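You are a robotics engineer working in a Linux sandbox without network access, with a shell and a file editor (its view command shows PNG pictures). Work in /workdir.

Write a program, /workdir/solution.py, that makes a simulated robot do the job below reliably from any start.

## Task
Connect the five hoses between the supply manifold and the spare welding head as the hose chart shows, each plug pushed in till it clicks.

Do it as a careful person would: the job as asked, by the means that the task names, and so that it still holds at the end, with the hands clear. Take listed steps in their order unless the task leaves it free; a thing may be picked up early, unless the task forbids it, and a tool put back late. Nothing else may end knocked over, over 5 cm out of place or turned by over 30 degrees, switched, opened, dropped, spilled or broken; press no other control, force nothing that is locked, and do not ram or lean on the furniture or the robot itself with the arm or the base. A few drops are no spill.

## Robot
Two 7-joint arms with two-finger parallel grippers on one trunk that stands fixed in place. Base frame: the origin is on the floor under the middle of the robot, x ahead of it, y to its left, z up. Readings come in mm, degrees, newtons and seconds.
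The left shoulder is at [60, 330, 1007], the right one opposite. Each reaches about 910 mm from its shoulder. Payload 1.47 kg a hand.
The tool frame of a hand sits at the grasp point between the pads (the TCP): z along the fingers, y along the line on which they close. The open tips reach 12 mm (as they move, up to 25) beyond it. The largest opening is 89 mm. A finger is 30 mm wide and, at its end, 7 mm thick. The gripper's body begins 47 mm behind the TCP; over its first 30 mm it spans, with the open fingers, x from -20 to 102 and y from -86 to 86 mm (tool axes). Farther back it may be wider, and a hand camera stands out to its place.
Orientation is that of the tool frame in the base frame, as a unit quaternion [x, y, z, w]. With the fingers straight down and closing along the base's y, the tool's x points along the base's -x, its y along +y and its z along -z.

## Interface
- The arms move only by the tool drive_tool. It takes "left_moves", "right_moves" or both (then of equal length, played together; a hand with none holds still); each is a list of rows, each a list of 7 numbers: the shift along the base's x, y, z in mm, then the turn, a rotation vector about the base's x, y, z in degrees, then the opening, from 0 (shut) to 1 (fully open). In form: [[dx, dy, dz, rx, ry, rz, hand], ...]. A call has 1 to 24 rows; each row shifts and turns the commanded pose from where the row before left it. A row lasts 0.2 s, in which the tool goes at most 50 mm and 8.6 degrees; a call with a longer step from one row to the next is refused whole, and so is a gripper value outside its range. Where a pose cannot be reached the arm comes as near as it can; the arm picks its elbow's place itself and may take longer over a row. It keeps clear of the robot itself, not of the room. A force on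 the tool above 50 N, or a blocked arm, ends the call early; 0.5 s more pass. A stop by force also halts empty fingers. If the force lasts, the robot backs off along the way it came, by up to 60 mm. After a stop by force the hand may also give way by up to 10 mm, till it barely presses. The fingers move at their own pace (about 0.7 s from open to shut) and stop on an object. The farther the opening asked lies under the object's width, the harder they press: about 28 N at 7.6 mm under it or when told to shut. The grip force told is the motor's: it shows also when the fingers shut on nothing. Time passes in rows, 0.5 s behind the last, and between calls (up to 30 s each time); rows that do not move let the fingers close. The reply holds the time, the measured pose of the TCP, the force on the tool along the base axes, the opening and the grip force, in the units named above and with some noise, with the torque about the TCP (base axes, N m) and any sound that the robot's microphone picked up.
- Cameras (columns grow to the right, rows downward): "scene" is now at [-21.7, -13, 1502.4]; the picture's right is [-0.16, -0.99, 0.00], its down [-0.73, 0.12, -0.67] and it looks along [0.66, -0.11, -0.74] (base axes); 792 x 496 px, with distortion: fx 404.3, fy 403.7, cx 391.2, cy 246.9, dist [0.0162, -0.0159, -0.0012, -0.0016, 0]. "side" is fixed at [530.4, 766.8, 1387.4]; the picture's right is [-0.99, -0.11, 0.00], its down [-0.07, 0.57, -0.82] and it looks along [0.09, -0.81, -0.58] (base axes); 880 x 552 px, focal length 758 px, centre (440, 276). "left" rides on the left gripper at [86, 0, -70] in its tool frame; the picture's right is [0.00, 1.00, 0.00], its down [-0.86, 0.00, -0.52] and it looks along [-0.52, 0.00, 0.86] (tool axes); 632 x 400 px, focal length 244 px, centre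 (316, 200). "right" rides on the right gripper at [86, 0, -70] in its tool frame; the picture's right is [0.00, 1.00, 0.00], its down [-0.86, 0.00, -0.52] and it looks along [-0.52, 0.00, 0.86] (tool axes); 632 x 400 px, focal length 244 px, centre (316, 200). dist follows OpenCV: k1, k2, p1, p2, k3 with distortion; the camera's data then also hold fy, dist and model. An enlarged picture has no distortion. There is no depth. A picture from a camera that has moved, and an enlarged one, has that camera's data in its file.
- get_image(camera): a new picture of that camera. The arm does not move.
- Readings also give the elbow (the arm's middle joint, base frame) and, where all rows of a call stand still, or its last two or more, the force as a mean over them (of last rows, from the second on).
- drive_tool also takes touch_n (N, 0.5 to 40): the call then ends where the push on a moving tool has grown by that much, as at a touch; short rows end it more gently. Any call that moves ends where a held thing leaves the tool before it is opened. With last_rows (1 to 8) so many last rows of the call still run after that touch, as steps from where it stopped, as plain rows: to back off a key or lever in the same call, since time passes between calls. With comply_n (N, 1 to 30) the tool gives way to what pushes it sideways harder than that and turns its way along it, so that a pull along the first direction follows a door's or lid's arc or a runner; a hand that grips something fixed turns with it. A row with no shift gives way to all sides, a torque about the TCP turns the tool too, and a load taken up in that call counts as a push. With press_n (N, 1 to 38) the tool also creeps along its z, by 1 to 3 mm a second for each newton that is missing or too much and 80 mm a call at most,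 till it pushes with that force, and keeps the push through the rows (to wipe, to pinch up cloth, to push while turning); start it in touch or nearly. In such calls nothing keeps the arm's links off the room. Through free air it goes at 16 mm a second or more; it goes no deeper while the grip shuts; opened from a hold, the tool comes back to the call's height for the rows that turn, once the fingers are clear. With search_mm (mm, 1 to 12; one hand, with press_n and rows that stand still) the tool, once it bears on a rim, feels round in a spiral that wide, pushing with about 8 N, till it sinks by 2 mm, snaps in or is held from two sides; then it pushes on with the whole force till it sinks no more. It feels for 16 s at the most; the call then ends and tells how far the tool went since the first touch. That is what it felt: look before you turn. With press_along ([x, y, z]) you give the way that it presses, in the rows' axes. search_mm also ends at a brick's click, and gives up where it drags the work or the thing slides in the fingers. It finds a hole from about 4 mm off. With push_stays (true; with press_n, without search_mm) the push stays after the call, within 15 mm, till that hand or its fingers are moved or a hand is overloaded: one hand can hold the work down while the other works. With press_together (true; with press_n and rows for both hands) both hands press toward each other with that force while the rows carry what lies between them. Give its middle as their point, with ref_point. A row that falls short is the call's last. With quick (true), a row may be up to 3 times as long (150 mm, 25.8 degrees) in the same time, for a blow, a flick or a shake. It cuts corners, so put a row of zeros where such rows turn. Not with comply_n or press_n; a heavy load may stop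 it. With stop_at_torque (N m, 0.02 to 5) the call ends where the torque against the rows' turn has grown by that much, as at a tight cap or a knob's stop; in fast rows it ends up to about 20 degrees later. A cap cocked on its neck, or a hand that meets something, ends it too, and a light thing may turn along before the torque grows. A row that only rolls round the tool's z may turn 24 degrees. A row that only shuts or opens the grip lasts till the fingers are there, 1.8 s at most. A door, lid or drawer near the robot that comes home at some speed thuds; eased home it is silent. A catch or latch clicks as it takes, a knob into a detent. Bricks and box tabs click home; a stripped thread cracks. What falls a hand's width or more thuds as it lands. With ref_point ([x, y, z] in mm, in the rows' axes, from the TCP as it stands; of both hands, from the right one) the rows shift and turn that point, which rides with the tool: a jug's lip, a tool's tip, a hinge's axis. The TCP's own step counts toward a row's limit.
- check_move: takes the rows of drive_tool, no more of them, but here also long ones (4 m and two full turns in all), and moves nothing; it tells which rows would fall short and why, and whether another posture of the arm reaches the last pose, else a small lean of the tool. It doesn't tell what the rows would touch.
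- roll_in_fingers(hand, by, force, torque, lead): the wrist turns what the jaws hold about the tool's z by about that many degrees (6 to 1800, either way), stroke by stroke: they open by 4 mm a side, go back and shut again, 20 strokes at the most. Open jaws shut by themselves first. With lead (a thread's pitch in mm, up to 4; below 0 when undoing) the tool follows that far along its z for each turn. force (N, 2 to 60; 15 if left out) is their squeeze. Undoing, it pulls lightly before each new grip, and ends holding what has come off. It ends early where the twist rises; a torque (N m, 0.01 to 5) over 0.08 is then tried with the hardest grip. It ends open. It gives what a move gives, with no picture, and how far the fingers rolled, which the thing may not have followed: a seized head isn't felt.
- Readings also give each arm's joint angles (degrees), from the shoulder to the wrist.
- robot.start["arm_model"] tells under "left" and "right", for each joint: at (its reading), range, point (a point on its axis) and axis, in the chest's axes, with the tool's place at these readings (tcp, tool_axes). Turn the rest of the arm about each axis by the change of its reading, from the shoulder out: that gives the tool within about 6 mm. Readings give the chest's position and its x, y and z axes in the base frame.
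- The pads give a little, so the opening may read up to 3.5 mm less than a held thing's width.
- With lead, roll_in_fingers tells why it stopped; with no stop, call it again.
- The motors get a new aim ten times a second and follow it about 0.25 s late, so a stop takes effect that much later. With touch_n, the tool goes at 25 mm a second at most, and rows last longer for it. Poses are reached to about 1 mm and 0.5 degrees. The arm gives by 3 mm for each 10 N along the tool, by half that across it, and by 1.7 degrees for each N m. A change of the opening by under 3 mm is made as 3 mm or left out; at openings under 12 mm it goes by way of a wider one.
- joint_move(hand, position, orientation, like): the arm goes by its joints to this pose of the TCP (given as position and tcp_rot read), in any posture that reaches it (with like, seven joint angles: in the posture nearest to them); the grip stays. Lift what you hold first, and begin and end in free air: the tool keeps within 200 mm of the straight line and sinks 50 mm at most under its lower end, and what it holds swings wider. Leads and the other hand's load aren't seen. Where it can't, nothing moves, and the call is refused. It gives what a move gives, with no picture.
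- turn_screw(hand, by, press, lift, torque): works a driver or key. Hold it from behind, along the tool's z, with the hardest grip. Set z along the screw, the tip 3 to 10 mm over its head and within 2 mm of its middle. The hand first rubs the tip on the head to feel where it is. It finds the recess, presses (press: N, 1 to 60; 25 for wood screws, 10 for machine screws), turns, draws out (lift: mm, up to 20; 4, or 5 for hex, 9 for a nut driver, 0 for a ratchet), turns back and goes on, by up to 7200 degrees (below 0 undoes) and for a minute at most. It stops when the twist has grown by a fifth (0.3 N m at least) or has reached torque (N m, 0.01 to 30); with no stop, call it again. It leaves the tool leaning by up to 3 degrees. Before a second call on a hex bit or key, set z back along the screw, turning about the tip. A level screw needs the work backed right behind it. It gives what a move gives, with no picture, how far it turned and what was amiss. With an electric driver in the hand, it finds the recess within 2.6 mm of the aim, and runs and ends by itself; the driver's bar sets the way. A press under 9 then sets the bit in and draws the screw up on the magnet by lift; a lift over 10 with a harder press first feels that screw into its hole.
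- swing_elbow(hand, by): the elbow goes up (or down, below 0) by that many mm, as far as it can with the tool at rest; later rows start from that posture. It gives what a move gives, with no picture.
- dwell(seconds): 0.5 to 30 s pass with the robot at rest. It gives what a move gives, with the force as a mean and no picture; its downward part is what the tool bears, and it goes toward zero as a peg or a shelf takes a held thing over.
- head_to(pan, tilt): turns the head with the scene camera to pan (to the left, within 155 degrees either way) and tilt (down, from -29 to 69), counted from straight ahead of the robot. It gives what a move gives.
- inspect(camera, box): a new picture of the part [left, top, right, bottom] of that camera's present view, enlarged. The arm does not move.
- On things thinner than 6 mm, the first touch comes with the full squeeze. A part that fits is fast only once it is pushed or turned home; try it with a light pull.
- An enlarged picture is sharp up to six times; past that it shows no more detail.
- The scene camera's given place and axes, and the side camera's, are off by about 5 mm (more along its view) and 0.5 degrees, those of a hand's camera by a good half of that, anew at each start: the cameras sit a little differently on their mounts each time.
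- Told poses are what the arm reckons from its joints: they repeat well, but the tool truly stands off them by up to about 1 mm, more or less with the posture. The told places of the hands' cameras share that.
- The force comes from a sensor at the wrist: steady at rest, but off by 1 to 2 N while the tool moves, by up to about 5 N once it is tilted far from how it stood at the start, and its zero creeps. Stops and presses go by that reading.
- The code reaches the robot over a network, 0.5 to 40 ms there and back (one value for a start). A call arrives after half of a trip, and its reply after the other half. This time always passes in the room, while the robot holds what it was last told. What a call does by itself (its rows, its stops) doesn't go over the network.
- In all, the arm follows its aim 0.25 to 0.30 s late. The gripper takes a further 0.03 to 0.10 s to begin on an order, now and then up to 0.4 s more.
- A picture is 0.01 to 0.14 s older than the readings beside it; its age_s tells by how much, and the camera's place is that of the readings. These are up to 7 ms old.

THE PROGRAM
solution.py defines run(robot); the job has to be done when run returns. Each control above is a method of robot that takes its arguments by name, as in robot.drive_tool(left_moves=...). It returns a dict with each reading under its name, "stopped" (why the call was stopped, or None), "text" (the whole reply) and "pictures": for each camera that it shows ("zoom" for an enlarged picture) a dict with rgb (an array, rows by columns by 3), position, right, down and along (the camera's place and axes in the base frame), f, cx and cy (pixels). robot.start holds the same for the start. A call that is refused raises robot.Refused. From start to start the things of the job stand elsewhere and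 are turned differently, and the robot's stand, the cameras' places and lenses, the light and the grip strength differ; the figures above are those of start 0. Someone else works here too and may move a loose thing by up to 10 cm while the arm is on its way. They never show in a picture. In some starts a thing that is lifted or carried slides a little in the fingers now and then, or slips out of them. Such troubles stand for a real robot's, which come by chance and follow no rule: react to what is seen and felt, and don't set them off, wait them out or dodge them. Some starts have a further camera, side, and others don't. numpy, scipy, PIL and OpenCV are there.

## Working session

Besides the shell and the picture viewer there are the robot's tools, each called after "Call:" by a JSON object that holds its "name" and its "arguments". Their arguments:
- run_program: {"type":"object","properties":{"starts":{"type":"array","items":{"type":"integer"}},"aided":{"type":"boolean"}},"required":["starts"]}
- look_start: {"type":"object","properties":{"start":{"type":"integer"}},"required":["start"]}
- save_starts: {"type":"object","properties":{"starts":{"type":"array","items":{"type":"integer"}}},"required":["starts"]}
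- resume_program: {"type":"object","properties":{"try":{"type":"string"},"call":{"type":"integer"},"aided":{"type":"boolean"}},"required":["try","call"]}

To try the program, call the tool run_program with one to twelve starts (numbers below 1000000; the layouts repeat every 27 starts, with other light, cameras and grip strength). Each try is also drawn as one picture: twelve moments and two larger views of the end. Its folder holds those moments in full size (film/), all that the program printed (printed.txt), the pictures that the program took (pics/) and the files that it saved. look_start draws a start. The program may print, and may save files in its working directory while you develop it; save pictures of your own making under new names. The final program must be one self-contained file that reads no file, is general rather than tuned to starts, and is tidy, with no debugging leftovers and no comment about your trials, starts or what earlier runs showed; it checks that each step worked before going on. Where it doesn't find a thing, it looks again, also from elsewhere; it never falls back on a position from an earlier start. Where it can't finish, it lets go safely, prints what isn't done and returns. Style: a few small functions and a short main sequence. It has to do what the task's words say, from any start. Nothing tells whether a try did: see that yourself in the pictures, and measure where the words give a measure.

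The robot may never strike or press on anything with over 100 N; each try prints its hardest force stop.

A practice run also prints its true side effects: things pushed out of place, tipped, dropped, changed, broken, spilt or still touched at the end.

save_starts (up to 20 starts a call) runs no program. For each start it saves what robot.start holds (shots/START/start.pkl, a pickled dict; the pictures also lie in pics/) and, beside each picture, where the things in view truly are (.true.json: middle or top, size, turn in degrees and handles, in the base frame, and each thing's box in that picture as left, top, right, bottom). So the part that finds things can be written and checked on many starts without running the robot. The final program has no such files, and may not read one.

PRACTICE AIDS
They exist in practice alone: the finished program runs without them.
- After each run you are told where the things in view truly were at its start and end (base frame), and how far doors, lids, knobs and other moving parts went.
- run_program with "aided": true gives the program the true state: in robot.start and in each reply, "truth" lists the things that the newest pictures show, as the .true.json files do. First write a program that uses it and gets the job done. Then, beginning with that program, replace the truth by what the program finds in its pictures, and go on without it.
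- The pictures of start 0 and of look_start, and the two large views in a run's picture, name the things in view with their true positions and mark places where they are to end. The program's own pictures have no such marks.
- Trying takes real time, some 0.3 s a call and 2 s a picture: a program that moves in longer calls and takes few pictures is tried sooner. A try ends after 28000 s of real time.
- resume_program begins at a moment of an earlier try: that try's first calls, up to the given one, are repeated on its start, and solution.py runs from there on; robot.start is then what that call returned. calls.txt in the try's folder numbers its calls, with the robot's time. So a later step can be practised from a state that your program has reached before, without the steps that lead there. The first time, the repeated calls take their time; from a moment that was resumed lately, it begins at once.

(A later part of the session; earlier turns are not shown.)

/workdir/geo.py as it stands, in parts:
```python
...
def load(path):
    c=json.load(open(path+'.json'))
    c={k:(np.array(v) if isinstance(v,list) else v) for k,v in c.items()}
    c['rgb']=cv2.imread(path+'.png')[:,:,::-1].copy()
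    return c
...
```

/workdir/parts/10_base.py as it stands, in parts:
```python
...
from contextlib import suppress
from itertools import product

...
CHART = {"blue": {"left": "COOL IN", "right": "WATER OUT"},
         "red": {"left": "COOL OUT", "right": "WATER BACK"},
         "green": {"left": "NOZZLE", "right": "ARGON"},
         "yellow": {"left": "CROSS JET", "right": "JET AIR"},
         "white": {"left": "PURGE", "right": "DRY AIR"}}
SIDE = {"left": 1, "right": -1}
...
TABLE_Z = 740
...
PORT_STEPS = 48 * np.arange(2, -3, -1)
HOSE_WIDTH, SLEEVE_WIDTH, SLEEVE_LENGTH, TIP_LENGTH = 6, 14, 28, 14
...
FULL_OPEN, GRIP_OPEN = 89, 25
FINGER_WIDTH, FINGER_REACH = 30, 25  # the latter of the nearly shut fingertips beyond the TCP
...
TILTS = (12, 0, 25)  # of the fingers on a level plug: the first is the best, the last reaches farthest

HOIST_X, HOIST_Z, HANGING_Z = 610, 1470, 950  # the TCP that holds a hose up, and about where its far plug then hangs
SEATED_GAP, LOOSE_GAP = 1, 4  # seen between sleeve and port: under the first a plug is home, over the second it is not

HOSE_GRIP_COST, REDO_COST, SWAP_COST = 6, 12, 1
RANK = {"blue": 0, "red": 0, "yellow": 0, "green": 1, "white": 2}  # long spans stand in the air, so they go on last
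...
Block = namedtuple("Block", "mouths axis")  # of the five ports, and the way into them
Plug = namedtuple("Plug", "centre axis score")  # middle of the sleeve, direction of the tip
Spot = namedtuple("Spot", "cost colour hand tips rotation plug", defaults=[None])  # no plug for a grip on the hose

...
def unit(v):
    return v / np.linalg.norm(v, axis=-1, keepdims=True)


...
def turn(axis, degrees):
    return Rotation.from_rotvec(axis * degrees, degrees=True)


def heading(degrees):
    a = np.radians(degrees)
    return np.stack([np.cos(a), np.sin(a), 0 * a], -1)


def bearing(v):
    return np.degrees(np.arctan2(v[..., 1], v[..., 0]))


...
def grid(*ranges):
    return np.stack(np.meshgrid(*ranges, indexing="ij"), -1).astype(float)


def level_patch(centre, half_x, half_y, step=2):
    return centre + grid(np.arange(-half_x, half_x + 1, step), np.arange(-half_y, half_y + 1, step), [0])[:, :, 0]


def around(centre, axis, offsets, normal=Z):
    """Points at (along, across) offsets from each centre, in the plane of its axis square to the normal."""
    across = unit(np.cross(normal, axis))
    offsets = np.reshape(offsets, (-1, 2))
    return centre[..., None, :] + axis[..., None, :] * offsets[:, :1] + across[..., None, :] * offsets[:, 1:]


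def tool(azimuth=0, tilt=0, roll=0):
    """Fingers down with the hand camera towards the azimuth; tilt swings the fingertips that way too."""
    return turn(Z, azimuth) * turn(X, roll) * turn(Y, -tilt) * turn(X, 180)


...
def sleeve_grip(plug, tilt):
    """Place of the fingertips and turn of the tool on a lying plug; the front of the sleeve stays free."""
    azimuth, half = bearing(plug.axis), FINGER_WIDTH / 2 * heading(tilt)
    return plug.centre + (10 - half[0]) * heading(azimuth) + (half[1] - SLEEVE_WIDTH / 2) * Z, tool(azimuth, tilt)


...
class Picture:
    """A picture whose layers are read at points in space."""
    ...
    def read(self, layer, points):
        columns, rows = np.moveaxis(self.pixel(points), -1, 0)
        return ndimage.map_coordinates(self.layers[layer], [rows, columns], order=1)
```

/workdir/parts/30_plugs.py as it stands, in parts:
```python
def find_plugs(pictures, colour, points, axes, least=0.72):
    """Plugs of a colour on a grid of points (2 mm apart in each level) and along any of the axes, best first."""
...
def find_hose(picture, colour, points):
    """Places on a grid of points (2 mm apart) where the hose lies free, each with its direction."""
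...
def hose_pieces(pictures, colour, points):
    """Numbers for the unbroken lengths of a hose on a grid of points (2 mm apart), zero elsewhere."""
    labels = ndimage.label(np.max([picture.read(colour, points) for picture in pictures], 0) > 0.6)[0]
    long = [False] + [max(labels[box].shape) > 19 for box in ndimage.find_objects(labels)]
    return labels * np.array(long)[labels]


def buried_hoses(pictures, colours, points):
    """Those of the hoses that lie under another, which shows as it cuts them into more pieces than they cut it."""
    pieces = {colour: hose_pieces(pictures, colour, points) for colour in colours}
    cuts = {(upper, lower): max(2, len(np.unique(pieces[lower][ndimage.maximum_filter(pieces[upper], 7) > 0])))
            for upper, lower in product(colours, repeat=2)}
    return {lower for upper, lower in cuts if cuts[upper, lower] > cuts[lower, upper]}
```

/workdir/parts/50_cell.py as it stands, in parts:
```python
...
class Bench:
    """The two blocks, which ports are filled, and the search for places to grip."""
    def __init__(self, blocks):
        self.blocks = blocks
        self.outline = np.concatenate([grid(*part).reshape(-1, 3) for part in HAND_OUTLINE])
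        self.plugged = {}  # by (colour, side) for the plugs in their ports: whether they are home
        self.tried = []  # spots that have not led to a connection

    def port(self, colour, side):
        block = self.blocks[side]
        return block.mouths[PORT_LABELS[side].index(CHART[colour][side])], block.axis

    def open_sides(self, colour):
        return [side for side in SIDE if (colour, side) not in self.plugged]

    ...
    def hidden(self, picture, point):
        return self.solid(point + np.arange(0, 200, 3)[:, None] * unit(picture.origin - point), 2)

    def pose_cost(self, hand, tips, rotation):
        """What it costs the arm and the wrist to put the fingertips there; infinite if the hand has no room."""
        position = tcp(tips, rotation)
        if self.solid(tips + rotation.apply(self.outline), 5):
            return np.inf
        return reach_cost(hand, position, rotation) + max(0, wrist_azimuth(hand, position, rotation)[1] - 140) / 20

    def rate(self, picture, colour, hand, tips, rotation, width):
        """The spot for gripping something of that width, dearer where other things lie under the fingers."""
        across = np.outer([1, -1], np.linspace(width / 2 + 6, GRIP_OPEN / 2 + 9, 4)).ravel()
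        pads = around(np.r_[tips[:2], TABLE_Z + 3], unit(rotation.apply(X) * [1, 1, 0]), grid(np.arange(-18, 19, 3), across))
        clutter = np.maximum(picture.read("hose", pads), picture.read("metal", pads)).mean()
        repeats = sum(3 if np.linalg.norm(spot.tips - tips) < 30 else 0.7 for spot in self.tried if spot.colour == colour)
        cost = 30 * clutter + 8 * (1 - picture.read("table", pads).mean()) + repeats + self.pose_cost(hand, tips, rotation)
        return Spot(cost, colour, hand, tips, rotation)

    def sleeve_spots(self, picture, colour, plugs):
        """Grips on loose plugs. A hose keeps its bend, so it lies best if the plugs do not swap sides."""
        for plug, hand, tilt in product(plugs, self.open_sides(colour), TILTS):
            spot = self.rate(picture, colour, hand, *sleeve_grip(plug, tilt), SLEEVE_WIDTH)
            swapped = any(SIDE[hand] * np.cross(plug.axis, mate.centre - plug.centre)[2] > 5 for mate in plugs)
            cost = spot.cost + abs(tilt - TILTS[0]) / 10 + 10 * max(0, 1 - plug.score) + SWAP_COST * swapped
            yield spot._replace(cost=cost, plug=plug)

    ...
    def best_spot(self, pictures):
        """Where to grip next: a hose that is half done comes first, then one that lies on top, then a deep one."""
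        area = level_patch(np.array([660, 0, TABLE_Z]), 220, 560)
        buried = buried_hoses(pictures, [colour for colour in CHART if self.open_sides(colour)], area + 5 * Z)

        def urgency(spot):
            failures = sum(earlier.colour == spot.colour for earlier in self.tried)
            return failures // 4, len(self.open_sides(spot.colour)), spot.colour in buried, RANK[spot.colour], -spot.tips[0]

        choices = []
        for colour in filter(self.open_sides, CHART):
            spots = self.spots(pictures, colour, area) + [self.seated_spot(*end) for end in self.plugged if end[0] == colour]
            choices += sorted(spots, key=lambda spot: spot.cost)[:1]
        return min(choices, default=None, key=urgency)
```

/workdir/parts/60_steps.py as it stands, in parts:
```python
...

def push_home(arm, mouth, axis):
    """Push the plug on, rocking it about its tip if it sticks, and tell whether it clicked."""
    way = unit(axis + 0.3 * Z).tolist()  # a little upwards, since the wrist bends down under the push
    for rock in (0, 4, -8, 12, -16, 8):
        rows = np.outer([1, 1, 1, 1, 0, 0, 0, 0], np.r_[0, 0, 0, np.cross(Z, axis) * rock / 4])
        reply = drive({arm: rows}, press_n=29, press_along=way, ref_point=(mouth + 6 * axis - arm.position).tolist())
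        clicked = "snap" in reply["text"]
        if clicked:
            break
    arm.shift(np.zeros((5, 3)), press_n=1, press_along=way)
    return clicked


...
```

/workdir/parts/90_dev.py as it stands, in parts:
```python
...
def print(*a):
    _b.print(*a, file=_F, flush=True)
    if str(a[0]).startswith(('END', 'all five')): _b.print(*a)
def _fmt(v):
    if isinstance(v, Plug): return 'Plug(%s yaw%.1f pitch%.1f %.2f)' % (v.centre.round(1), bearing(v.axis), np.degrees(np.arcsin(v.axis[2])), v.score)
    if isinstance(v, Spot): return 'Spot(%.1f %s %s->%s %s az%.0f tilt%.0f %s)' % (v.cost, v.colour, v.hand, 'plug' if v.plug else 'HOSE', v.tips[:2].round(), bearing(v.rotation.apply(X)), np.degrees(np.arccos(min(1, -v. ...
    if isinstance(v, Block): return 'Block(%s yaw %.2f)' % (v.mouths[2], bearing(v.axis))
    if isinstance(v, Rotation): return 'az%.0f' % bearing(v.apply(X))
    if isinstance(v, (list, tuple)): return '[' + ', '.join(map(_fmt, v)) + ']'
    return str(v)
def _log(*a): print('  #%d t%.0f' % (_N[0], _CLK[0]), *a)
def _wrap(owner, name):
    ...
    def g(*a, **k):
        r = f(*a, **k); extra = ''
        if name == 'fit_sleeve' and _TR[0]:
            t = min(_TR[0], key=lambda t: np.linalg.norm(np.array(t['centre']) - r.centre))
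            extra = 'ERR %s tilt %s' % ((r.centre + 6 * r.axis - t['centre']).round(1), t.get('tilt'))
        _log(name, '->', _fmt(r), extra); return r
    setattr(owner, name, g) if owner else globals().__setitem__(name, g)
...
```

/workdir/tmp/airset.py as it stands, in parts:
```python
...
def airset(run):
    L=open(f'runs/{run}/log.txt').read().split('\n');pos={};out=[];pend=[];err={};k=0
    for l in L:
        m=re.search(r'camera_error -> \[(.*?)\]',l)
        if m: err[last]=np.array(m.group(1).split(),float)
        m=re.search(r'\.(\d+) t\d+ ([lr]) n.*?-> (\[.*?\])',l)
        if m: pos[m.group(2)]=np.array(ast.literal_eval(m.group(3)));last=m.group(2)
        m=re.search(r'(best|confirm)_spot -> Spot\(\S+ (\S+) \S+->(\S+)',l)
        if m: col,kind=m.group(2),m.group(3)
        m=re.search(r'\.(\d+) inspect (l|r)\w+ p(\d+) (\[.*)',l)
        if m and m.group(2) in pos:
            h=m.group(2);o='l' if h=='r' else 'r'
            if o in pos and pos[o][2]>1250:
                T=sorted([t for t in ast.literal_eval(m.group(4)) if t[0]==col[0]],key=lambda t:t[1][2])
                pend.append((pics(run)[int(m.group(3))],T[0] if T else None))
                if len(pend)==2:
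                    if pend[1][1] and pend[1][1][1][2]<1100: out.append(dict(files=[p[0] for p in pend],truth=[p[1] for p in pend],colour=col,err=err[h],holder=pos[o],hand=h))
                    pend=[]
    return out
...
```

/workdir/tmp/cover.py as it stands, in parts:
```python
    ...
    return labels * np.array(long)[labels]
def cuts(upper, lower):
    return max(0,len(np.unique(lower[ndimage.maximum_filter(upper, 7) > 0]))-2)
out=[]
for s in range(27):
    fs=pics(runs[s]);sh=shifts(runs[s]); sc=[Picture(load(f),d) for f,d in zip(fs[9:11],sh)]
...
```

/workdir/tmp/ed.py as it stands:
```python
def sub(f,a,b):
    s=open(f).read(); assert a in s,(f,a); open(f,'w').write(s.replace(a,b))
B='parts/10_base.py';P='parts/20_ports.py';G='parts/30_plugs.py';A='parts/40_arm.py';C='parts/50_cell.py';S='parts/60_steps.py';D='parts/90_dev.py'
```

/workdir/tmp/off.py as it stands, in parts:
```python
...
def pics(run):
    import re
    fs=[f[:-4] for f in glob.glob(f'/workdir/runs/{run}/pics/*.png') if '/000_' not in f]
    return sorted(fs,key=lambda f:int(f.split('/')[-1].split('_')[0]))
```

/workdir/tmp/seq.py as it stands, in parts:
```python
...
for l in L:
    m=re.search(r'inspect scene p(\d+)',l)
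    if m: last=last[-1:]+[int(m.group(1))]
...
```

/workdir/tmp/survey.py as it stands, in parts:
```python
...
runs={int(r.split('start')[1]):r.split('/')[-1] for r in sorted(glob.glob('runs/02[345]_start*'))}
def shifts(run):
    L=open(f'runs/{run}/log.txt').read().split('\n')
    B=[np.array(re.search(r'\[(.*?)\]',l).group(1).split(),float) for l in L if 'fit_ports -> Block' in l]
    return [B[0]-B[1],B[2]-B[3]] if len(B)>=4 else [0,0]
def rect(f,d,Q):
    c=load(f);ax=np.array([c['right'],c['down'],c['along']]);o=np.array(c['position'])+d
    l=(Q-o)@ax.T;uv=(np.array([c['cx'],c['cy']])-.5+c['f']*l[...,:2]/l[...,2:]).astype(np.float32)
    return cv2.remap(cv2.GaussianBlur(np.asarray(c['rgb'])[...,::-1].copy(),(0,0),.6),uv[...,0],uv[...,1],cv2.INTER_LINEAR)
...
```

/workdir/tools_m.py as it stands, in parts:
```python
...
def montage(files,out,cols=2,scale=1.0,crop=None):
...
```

```bash
cd /workdir && cp -r parts old/parts_v4b && python3 - <<'E'
exec(open('tmp/ed.py').read())
# ---- constants
sub(B,'''HOIST_X, HOIST_Z, HANGING_Z = 610, 1470, 950  # the TCP that holds a hose up, and about where its far plug then hangs''',
'''HOIST_X, HANGING_Z = 610, 950  # about where the far plug of a hoisted hose is to hang
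FULL_HANG, HALF_HOSE = 520, 280  # of that plug below a hand that holds the other plug; from a plug to the hose's bend''')
sub(B,'HOSE_GRIP_COST, REDO_COST, SWAP_COST = 6, 12, 1','HOSE_GRIP_COST, COVERED_COST, REDO_COST, SWAP_COST = 6, 10, 12, 1')
sub(B,'''Spot = namedtuple("Spot", "cost colour hand tips rotation plug", defaults=[None])  # no plug for a grip on the hose''',
'''Spot = namedtuple("Spot", "cost colour hand tips rotation plug hang", defaults=[None, FULL_HANG])  # no plug: on the hose''')
sub(B,'from itertools import product','from itertools import permutations, product')
# ---- crossings
s=open(G).read(); i=s.index('def buried_hoses')
open(G,'w').write(s[:i]+'''def cuts(upper, lower):
    """How often one hose lies across another, from the pieces of both."""
    return max(0, np.count_nonzero(np.unique(lower[ndimage.maximum_filter(upper, 7) > 0])) - 1)
''')
# ---- bench
sub(C,'''        self.tried = []  # spots that have not led to a connection
''','''        self.tried = []  # spots that have not led to a connection
        self.ends, self.covered = {}, set()  # as last seen: the loose plugs by colour, and the hoses under others
''')
sub(C,'''        """The spot for gripping something of that width, dearer where other things lie under the fingers."""
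        across = np.outer([1, -1], np.linspace(width / 2 + 6, GRIP_OPEN / 2 + 9, 4)).ravel()
        pads = around(np.r_[tips[:2], TABLE_Z + 3], unit(rotation.apply(X) * [1, 1, 0]), grid(np.arange(-18, 19, 3), across))
        clutter = np.maximum(picture.read("hose", pads), picture.read("metal", pads)).mean()
        repeats = sum(3 if np.linalg.norm(spot.tips - tips) < 30 else 0.7 for spot in self.tried if spot.colour == colour)
        cost = 30 * clutter + 8 * (1 - picture.read("table", pads).mean()) + repeats + self.pose_cost(hand, tips, rotation)
        return Spot(cost, colour, hand, tips, rotation)
''','''        """The spot for a grip on something that wide: dearer if the fingers meet anything or catch another hose."""
        place, way = np.r_[tips[:2], TABLE_Z + 3], unit(rotation.apply(X) * [1, 1, 0])
        across = np.outer([1, -1], np.linspace(width / 2 + 6, GRIP_OPEN / 2 + 9, 4)).ravel()
        pads = around(place, way, grid(np.arange(-18, 19, 3), across))
        clutter = np.maximum(picture.read("hose", pads), picture.read("metal", pads)).mean()
        reach = around(place, way, grid(np.arange(-27, 1.5 * width + 19, 2), [-13, -9, 9, 13]))
        others = min(0.08, (picture.read("hose", reach) - picture.read(colour, reach)).mean())
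        repeats = sum(3 if np.linalg.norm(spot.tips - tips) < 30 else 0.7 for spot in self.tried if spot.colour == colour)
        cost = 30 * clutter + 100 * others + 8 * (1 - picture.read("table", pads).mean()) + repeats
        return Spot(cost + self.pose_cost(hand, tips, rotation), colour, hand, tips, rotation)
''')
s=open(C).read(); i=s.index('    def sleeve_spots')
open(C,'w').write(s[:i]+'''    def loose_plugs(self, picture, colour, area):
        plugs = find_plugs([picture], colour, area + 7 * Z, heading(np.arange(0, 360, 7.5)))
        return [plug for plug in plugs if not self.hidden(picture, plug.centre)]

    def sleeve_spots(self, picture, colour, area):
        """Grips on loose plugs. A hose keeps its bend, so it lies best if the plugs do not swap sides."""
        for plug, hand, tilt in product(self.loose_plugs(picture, colour, area), self.open_sides(colour), TILTS):
            spot = self.rate(picture, colour, hand, *sleeve_grip(plug, tilt), SLEEVE_WIDTH)
            swapped = any(SIDE[hand] * np.cross(plug.axis, end - plug.centre)[2] > 15 for end in self.ends[colour])
            extra = SWAP_COST * swapped + COVERED_COST * (colour in self.covered) + 25 * max(0, 1 - plug.score)
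            yield spot._replace(cost=spot.cost + extra + abs(tilt - TILTS[0]) / 10, plug=plug)

    def hose_spots(self, picture, colour, area):
        """Grips on the hose, with the camera towards its nearer end. Held by its bend, it cannot hook on others."""
        for (point, way), hand, sign in product(find_hose(picture, colour, area + 3 * Z), SIDE, (1, -1)):
            to_end = min((end - point for end in self.ends[colour]), key=np.linalg.norm, default=200 * sign * way)
            if sign * way @ to_end < 0 or self.hidden(picture, point):
                continue
            for lean in (0, 8, 15):
                rotation = turn(Y, -lean) * tool(bearing(sign * way))
                tips = np.r_[point[:2], TABLE_Z + abs(rotation.as_matrix()[2, :2]) @ [FINGER_WIDTH / 2, GRIP_OPEN / 2 + 7]]
                if self.pose_cost(hand, tips, rotation) < np.inf:
                    spot = self.rate(picture, colour, hand, tips, rotation, HOSE_WIDTH)
                    to_bend = abs(HALF_HOSE - np.linalg.norm(to_end))
                    extra = HOSE_GRIP_COST + to_bend / 30 + (lean / 10) ** 2
                    yield spot._replace(cost=spot.cost + extra, hang=min(HALF_HOSE + 20 + to_bend, FULL_HANG))
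                    break

    def seated_spot(self, colour, side):
        """The grip on a connected plug, to begin its hose anew."""
        mouth, axis = self.port(colour, side)
        plug = Plug(mouth - SLEEVE_LENGTH / 2 * axis, axis, 1)
        return Spot(REDO_COST, colour, side, *sleeve_grip(plug, TILTS[0]), plug)

    def spots(self, pictures, colour, area):
        found = [spot for picture in pictures for spot in self.sleeve_spots(picture, colour, area)]
        if len(self.open_sides(colour)) == 2 and all(spot.cost > HOSE_GRIP_COST for spot in found):
            found += [spot for picture in pictures for spot in self.hose_spots(picture, colour, area)]
        return [spot for spot in found if spot.cost < np.inf]

    def best_spot(self, pictures):
        """Where to grip next: first a hose that is half done, then one on top, one over the edge, one far back."""
        area, loose = level_patch(np.array([660, 0, TABLE_Z]), 220, 560), list(filter(self.open_sides, CHART))
        before_blocks = area[area[:, 0, 0] < 724] + 5 * Z
        pieces = {colour: hose_pieces(pictures, colour, before_blocks) for colour in CHART}
        self.covered = {lower for upper, lower in permutations(CHART, 2) if cuts(pieces[upper], pieces[lower])}

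        def urgency(spot):
            failures, own = sum(earlier.colour == spot.colour for earlier in self.tried), pieces[spot.colour]
            buried = any(cuts(pieces[other], own) > cuts(own, pieces[other]) for other in loose)
            return failures // 4, len(self.open_sides(spot.colour)), buried, RANK[spot.colour], not own[0].any(), -spot.tips[0]

        choices = []
        for colour in loose:
            self.ends[colour] = [plug.centre for picture in pictures for plug in self.loose_plugs(picture, colour, area)[:2]]
            spots = self.spots(pictures, colour, area) + [self.seated_spot(*end) for end in self.plugged if end[0] == colour]
            choices += sorted(spots, key=lambda spot: spot.cost)[:1]
        return min(choices, default=None, key=urgency)
''')
sub(D,' buried_hoses','')
sub(D,"if isinstance(v, Spot): return 'Spot(%.1f %s %s->%s %s az%.0f tilt%.0f %s)' % (","if isinstance(v, Spot): return 'Spot(%.1f %s %s->%s %s az%.0f tilt%.0f %s) hang%.0f' % (")
sub(D,"_fmt(v.plug))","_fmt(v.plug), v.hang)")
sub(D,"        _log(name, '->', _fmt(r), extra)","        if name == 'best_spot': extra = 'covered %s' % a[0].covered\n        _log(name, '->', _fmt(r), extra)")
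E
cat tmp/t3.py
```

```text
import sys;sys.path.insert(0,'/workdir/tmp')
from survey import *
T=[]
P=grid(np.arange(850,450,-1),np.arange(400,-500,-1),[745])[:,:,0];h=400
for s in map(int,sys.argv[1:]):
    fs=pics(runs[s]);sh=shifts(runs[s]); sc=[Picture(load(f),d) for f,d in zip(fs[9:11],sh)]
    T.append(np.hstack([rect(fs[9],sh[0],P[:,:h]),rect(fs[10],sh[1],P[:,h:])]))
    T.append(np.hstack([np.clip(sum(p.read(k,Q)[...,None]*np.array(v) for k,v in PAL.items()),0,255).astype(np.uint8) for p,Q in zip(sc,(P[:,:h],P[:,h:]))]))
montage(T,'tmp/a.png',2)
```

```bash
cd /workdir && cat > tmp/t7.py <<'E'
import sys,re,time;sys.path.insert(0,'/workdir/tmp')
from survey import *
from multiprocessing import Pool
def states(run):
    L=open(f'runs/{run}/log.txt').read().split('\n');last=[];out=[]
    B=[np.array(re.search(r'\[(.*?)\]',l).group(1).split(),float) for l in L if 'fit_ports -> Block' in l]
    sh=[B[0]-B[2],B[1]-B[3]] if run>='026' else [B[0]-B[1],B[2]-B[3]]
    done=set();col=None;n=0
    for l in L:
        m=re.search(r'inspect scene p(\d+)',l)
        if m: last=last[-1:]+[int(m.group(1))]
        if 'push_home' in l and col:
            n+=1
            if n>=2: done.add(col)
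        if 'best_spot' in l:
            out.append((run,last,sh,set(done)));m=re.search(r'Spot\(\S+ (\S+)',l);col=m and m.group(1);n=0
    return out
k=1900/3/1040
P=grid(np.arange(830,420,-1/k),np.arange(520,-520,-1/k),[745])[:,:,0];h=P.shape[1]//2
def px(p): return int((520-p[1])*k),int((830-p[0])*k)
def one(a):
    run,p,sh,done=a;fs=pics(run)
    sc=[Picture(load(fs[i]),d) for i,d in zip(p,sh)]
    b=Bench({s:Block(np.array([725.5,y,798])+PORT_STEPS[:,None]*Y,X) for s,y in (('left',220),('right',-160))})
    b.plugged={(c,s):True for c in done for s in SIDE}
    t=time.time();best=b.best_spot(sc);t=time.time()-t
    im=np.hstack([rect(fs[p[0]],sh[0],P[:,:h]),rect(fs[p[1]],sh[1],P[:,h:])]);im=np.clip(im*1.1,0,255).astype(np.uint8)
    area=level_patch(np.array([660,0,TABLE_Z]),220,560)
    for c in filter(b.open_sides,CHART):
        for e in b.ends[c]: cv2.circle(im,px(e),2,(0,0,0),-1)
        S=b.spots(sc,c,area)
        if not S: continue
        s=min(S,key=lambda s:s.cost);col=(255,0,255) if c==best.colour else (255,255,0)
        cv2.circle(im,px(s.tips),9,col,1);cv2.line(im,px(s.tips),px(s.tips+30*s.rotation.apply(X)),col,1)
        cv2.putText(im,'%s%.0f'%(s.hand[0],s.cost)+('' if s.plug else ' h%d'%s.hang),tuple(np.add(px(s.tips),(8,-8))),0,.42,(255,255,255),1,cv2.LINE_AA)
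    cv2.putText(im,run[4:]+' cov '+''.join(c[0] for c in b.covered if c not in done)+' %.1fs'%t,(3,im.shape[0]-5),0,.5,(255,255,255),1,cv2.LINE_AA)
    return im
if sys.argv[1]=='init': A=[states(runs[s])[0] for s in range(int(sys.argv[2]),int(sys.argv[3]))]
else: A=[states(sys.argv[1]+'_start'+w.split(':')[0])[int(i)] for w in sys.argv[2:] for i in w.split(':')[1].split(',')]
montage(Pool(2).map(one,A),'tmp/a.png',3)
E
python3 tmp/t7.py init 0 15 && cp tmp/a.png tmp/b.png && python3 tmp/t7.py init 15 27
```

```text
(no output)
```

View /workdir/tmp/b.png

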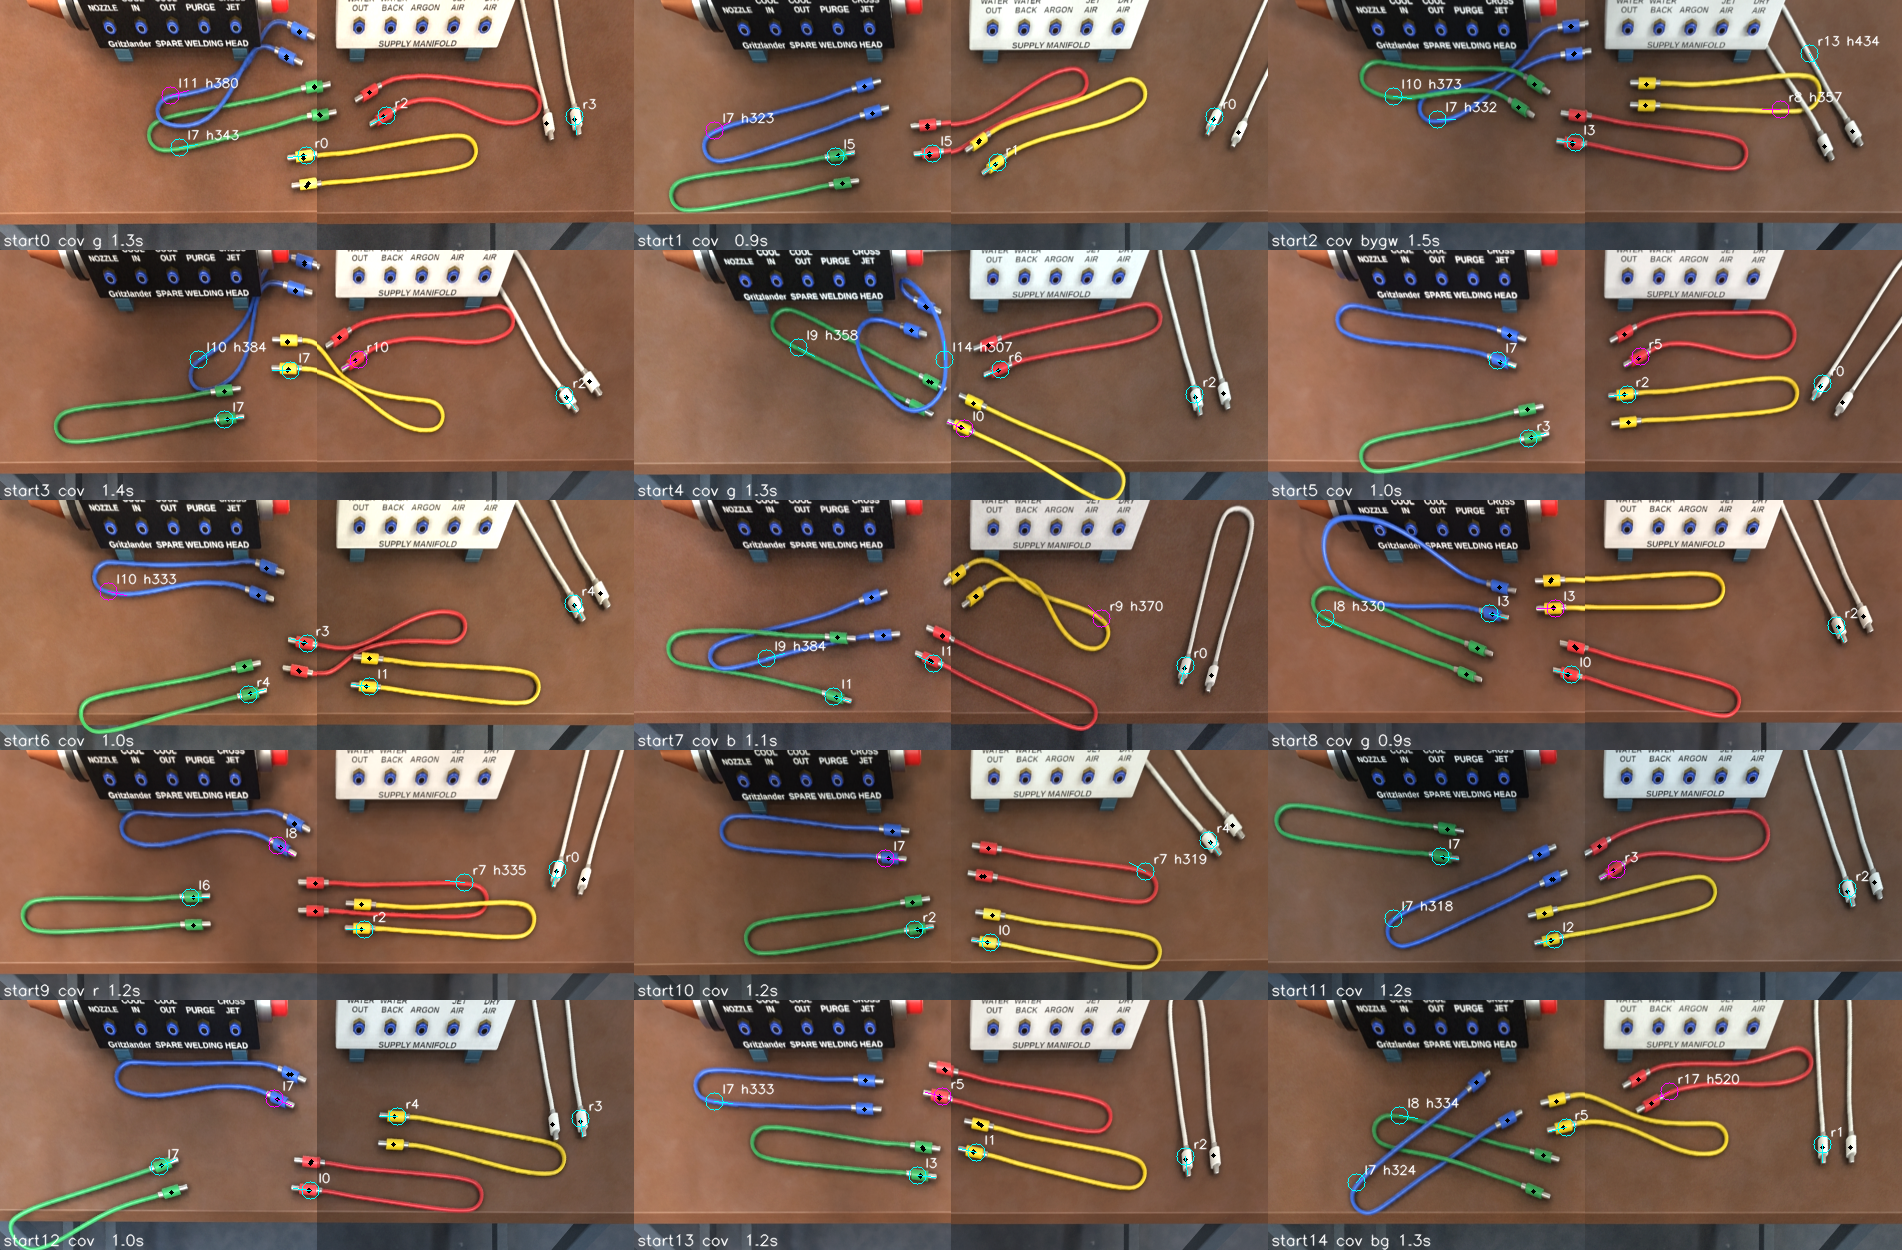

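View /workdir/tmp/a.png

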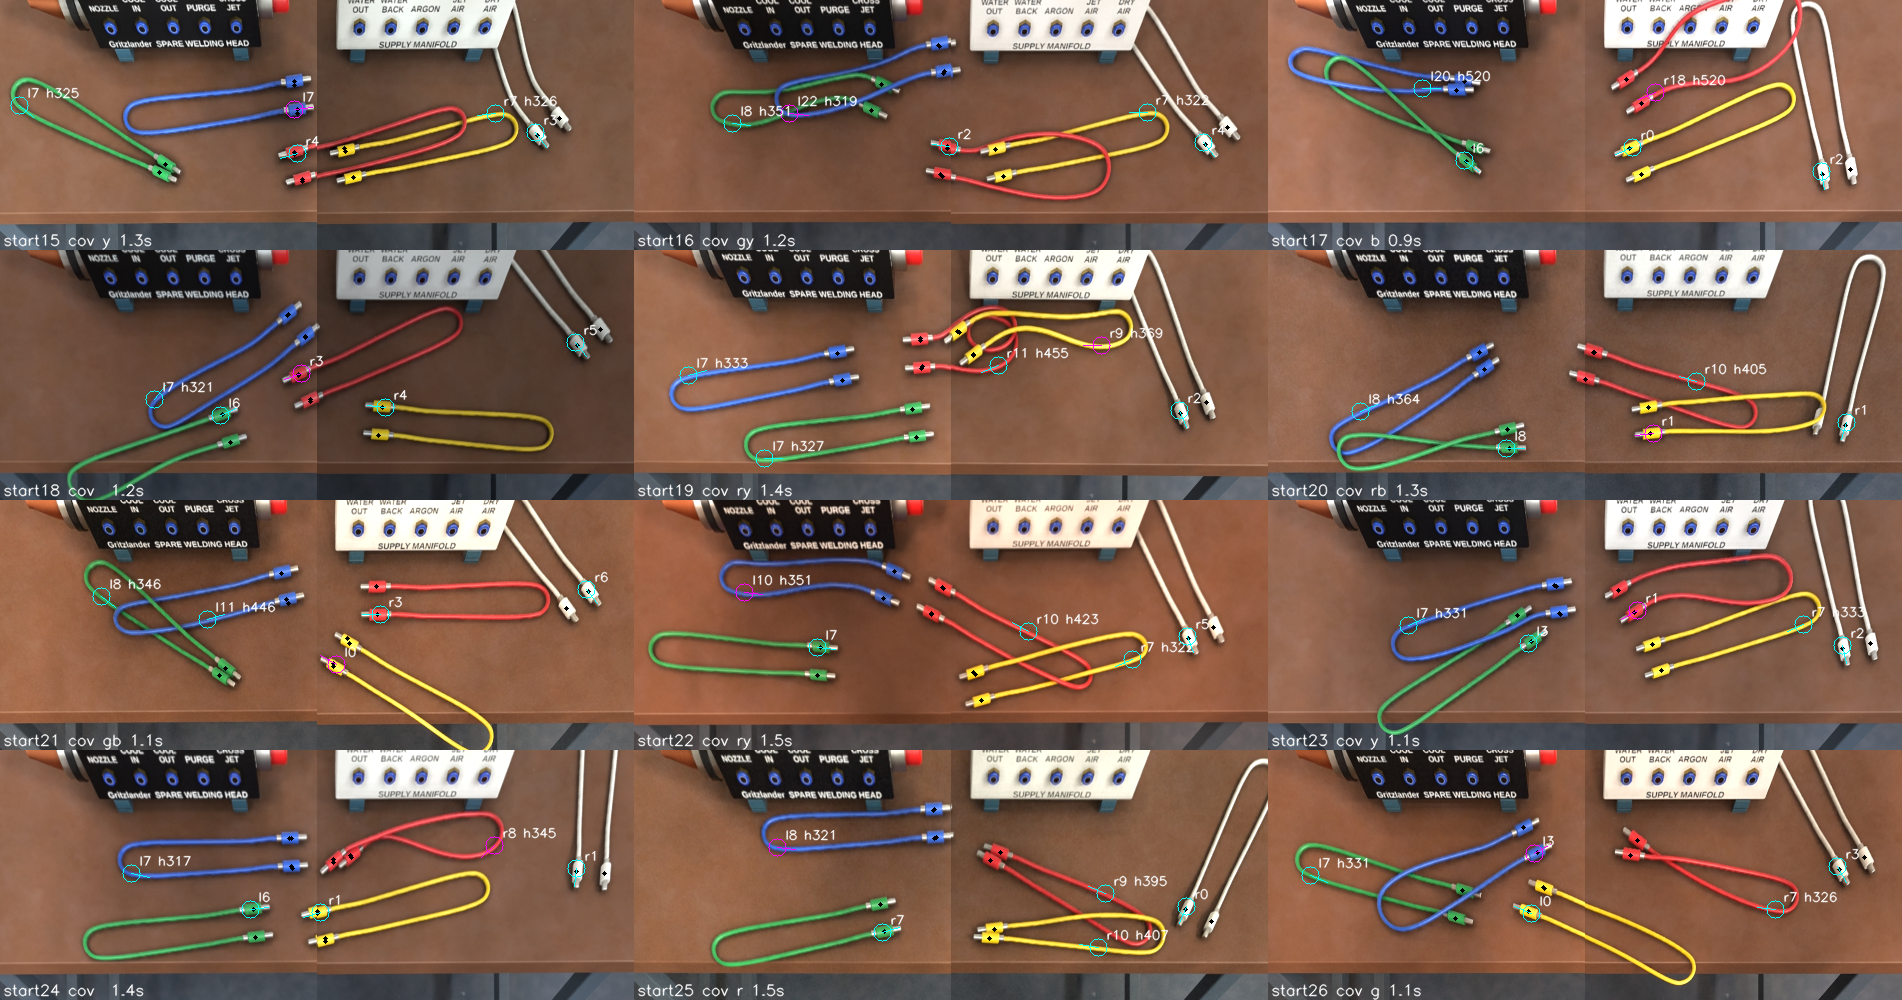

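```bash
cd /workdir && python3 - <<'E'
exec(open('tmp/ed.py').read())
sub(C,'''        reach = around(place, way, grid(np.arange(-27, 1.5 * width + 19, 2), [-13, -9, 9, 13]))''','''        reach = around(place + (width / 2 - 3) * Z, way, grid(np.arange(-27, 1.5 * width + 19, 2), [-14, -10, 10, 14]))''')
sub(B,'FULL_HANG, HALF_HOSE = 520, 280','FULL_HANG, HALF_HOSE = 520, 260')
sub(C,'min(HALF_HOSE + 20 + to_bend, FULL_HANG)','min(HALF_HOSE + 60 + to_bend, FULL_HANG)')
sub(C,'not own[0].any()','not own[:8].any()')
E
cat > tmp/t8.py <<'E'
import sys;sys.argv=['','init','0','0']
src=open('tmp/t7.py').read().split("if sys.argv[1]=='init'")[0]; exec(src)
for s,c in ((1,'blue'),(6,'blue'),(10,'red'),(10,'blue'),(13,'blue'),(17,'red'),(19,'green'),(22,'green'),(14,'red'),(3,'red'),(24,'blue'),(18,'blue')):
    run,p,sh,done=states(runs[s])[0];fs=pics(run)
    sc=[Picture(load(fs[i]),d) for i,d in zip(p,sh)]
    b=Bench({s:Block(np.array([725.5,y,798])+PORT_STEPS[:,None]*Y,X) for s,y in (('left',220),('right',-160))});b.best_spot(sc)
    area=level_patch(np.array([660,0,TABLE_Z]),220,560)
    S=[(sp,pic) for pic in sc for sp in b.sleeve_spots(pic,c,area)]
    sp,pic=min(S,key=lambda a:a[0].cost)
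    print(s,c,'cost %.1f score %.2f pose %.1f rate %.1f'%(sp.cost,sp.plug.score,b.pose_cost(sp.hand,sp.tips,sp.rotation),b.rate(pic,c,sp.hand,sp.tips,sp.rotation,14).cost),sp.hand,sp.tips.round())
E
python3 tmp/t8.py
```

```text
1 blue cost 5.8 score 1.05 pose 0.0 rate 4.8 left [643. 133. 743.]
6 blue cost inf score 1.05 pose inf rate inf left [676. 100. 743.]
10 red cost 4.1 score 1.05 pose 0.0 rate 3.1 right [621. -61. 743.]
10 blue cost 3.7 score 1.05 pose 0.0 rate 2.7 left [653. 107. 743.]
13 blue cost 5.2 score 1.04 pose 0.0 rate 4.2 left [651. 147. 743.]
17 red cost inf score 1.05 pose inf rate inf left [662. -98. 743.]
19 green cost 3.8 score 1.05 pose 0.3 rate 3.8 right [521.  61. 743.]
22 green cost 7.6 score 1.04 pose 0.0 rate 7.6 left [589. 219. 743.]
14 red cost inf score 1.05 pose inf rate inf left [ 662. -114.  743.]
3 red cost 8.9 score 1.05 pose 0.1 rate 7.9 right [650. -68. 743.]
24 blue cost 5.3 score 1.05 pose 0.0 rate 4.3 left [638.  47. 743.]
18 blue cost 4.8 score 1.05 pose 0.0 rate 2.5 left [686.  21. 746.]
```

```bash
cd /workdir && python3 - <<'E'
exec(open('tmp/ed.py').read())
sub(C,'''[-14, -10, 10, 14]))
        others = min(0.08, (picture.read("hose", reach) - picture.read(colour, reach)).mean())''','''[-16, -12, 12, 16]))
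        others = min(0.08, (picture.read("hose", reach) - picture.read(colour, reach) > 0.7).mean())''')
E
python3 tmp/t8.py; python3 tmp/t7.py 028 21:3,5 13:3 0:3,4 7:4,5 19:3 17:2,4 2:2,3 4:1,3 8:3 5:3 10:3 1:3,5 8:4 7:3
```

```text
1 blue cost 5.8 score 1.05 pose 0.0 rate 4.8 left [643. 133. 743.]
6 blue cost inf score 1.05 pose inf rate inf left [676. 100. 743.]
10 red cost 4.1 score 1.05 pose 0.0 rate 3.1 right [621. -61. 743.]
10 blue cost 3.7 score 1.05 pose 0.0 rate 2.7 left [653. 107. 743.]
13 blue cost 5.2 score 1.04 pose 0.0 rate 4.2 left [651. 147. 743.]
17 red cost inf score 1.05 pose inf rate inf left [662. -98. 743.]
19 green cost 3.3 score 1.05 pose 0.0 rate 3.3 left [567.  67. 743.]
22 green cost 2.0 score 1.04 pose 0.0 rate 2.0 left [589. 219. 743.]
14 red cost inf score 1.05 pose inf rate inf left [ 662. -114.  743.]
3 red cost 8.8 score 1.05 pose 0.1 rate 7.8 right [650. -68. 743.]
24 blue cost 5.2 score 1.05 pose 0.0 rate 4.2 left [638.  47. 743.]
18 blue cost 4.8 score 1.05 pose 0.0 rate 2.5 left [686.  21. 746.]
```

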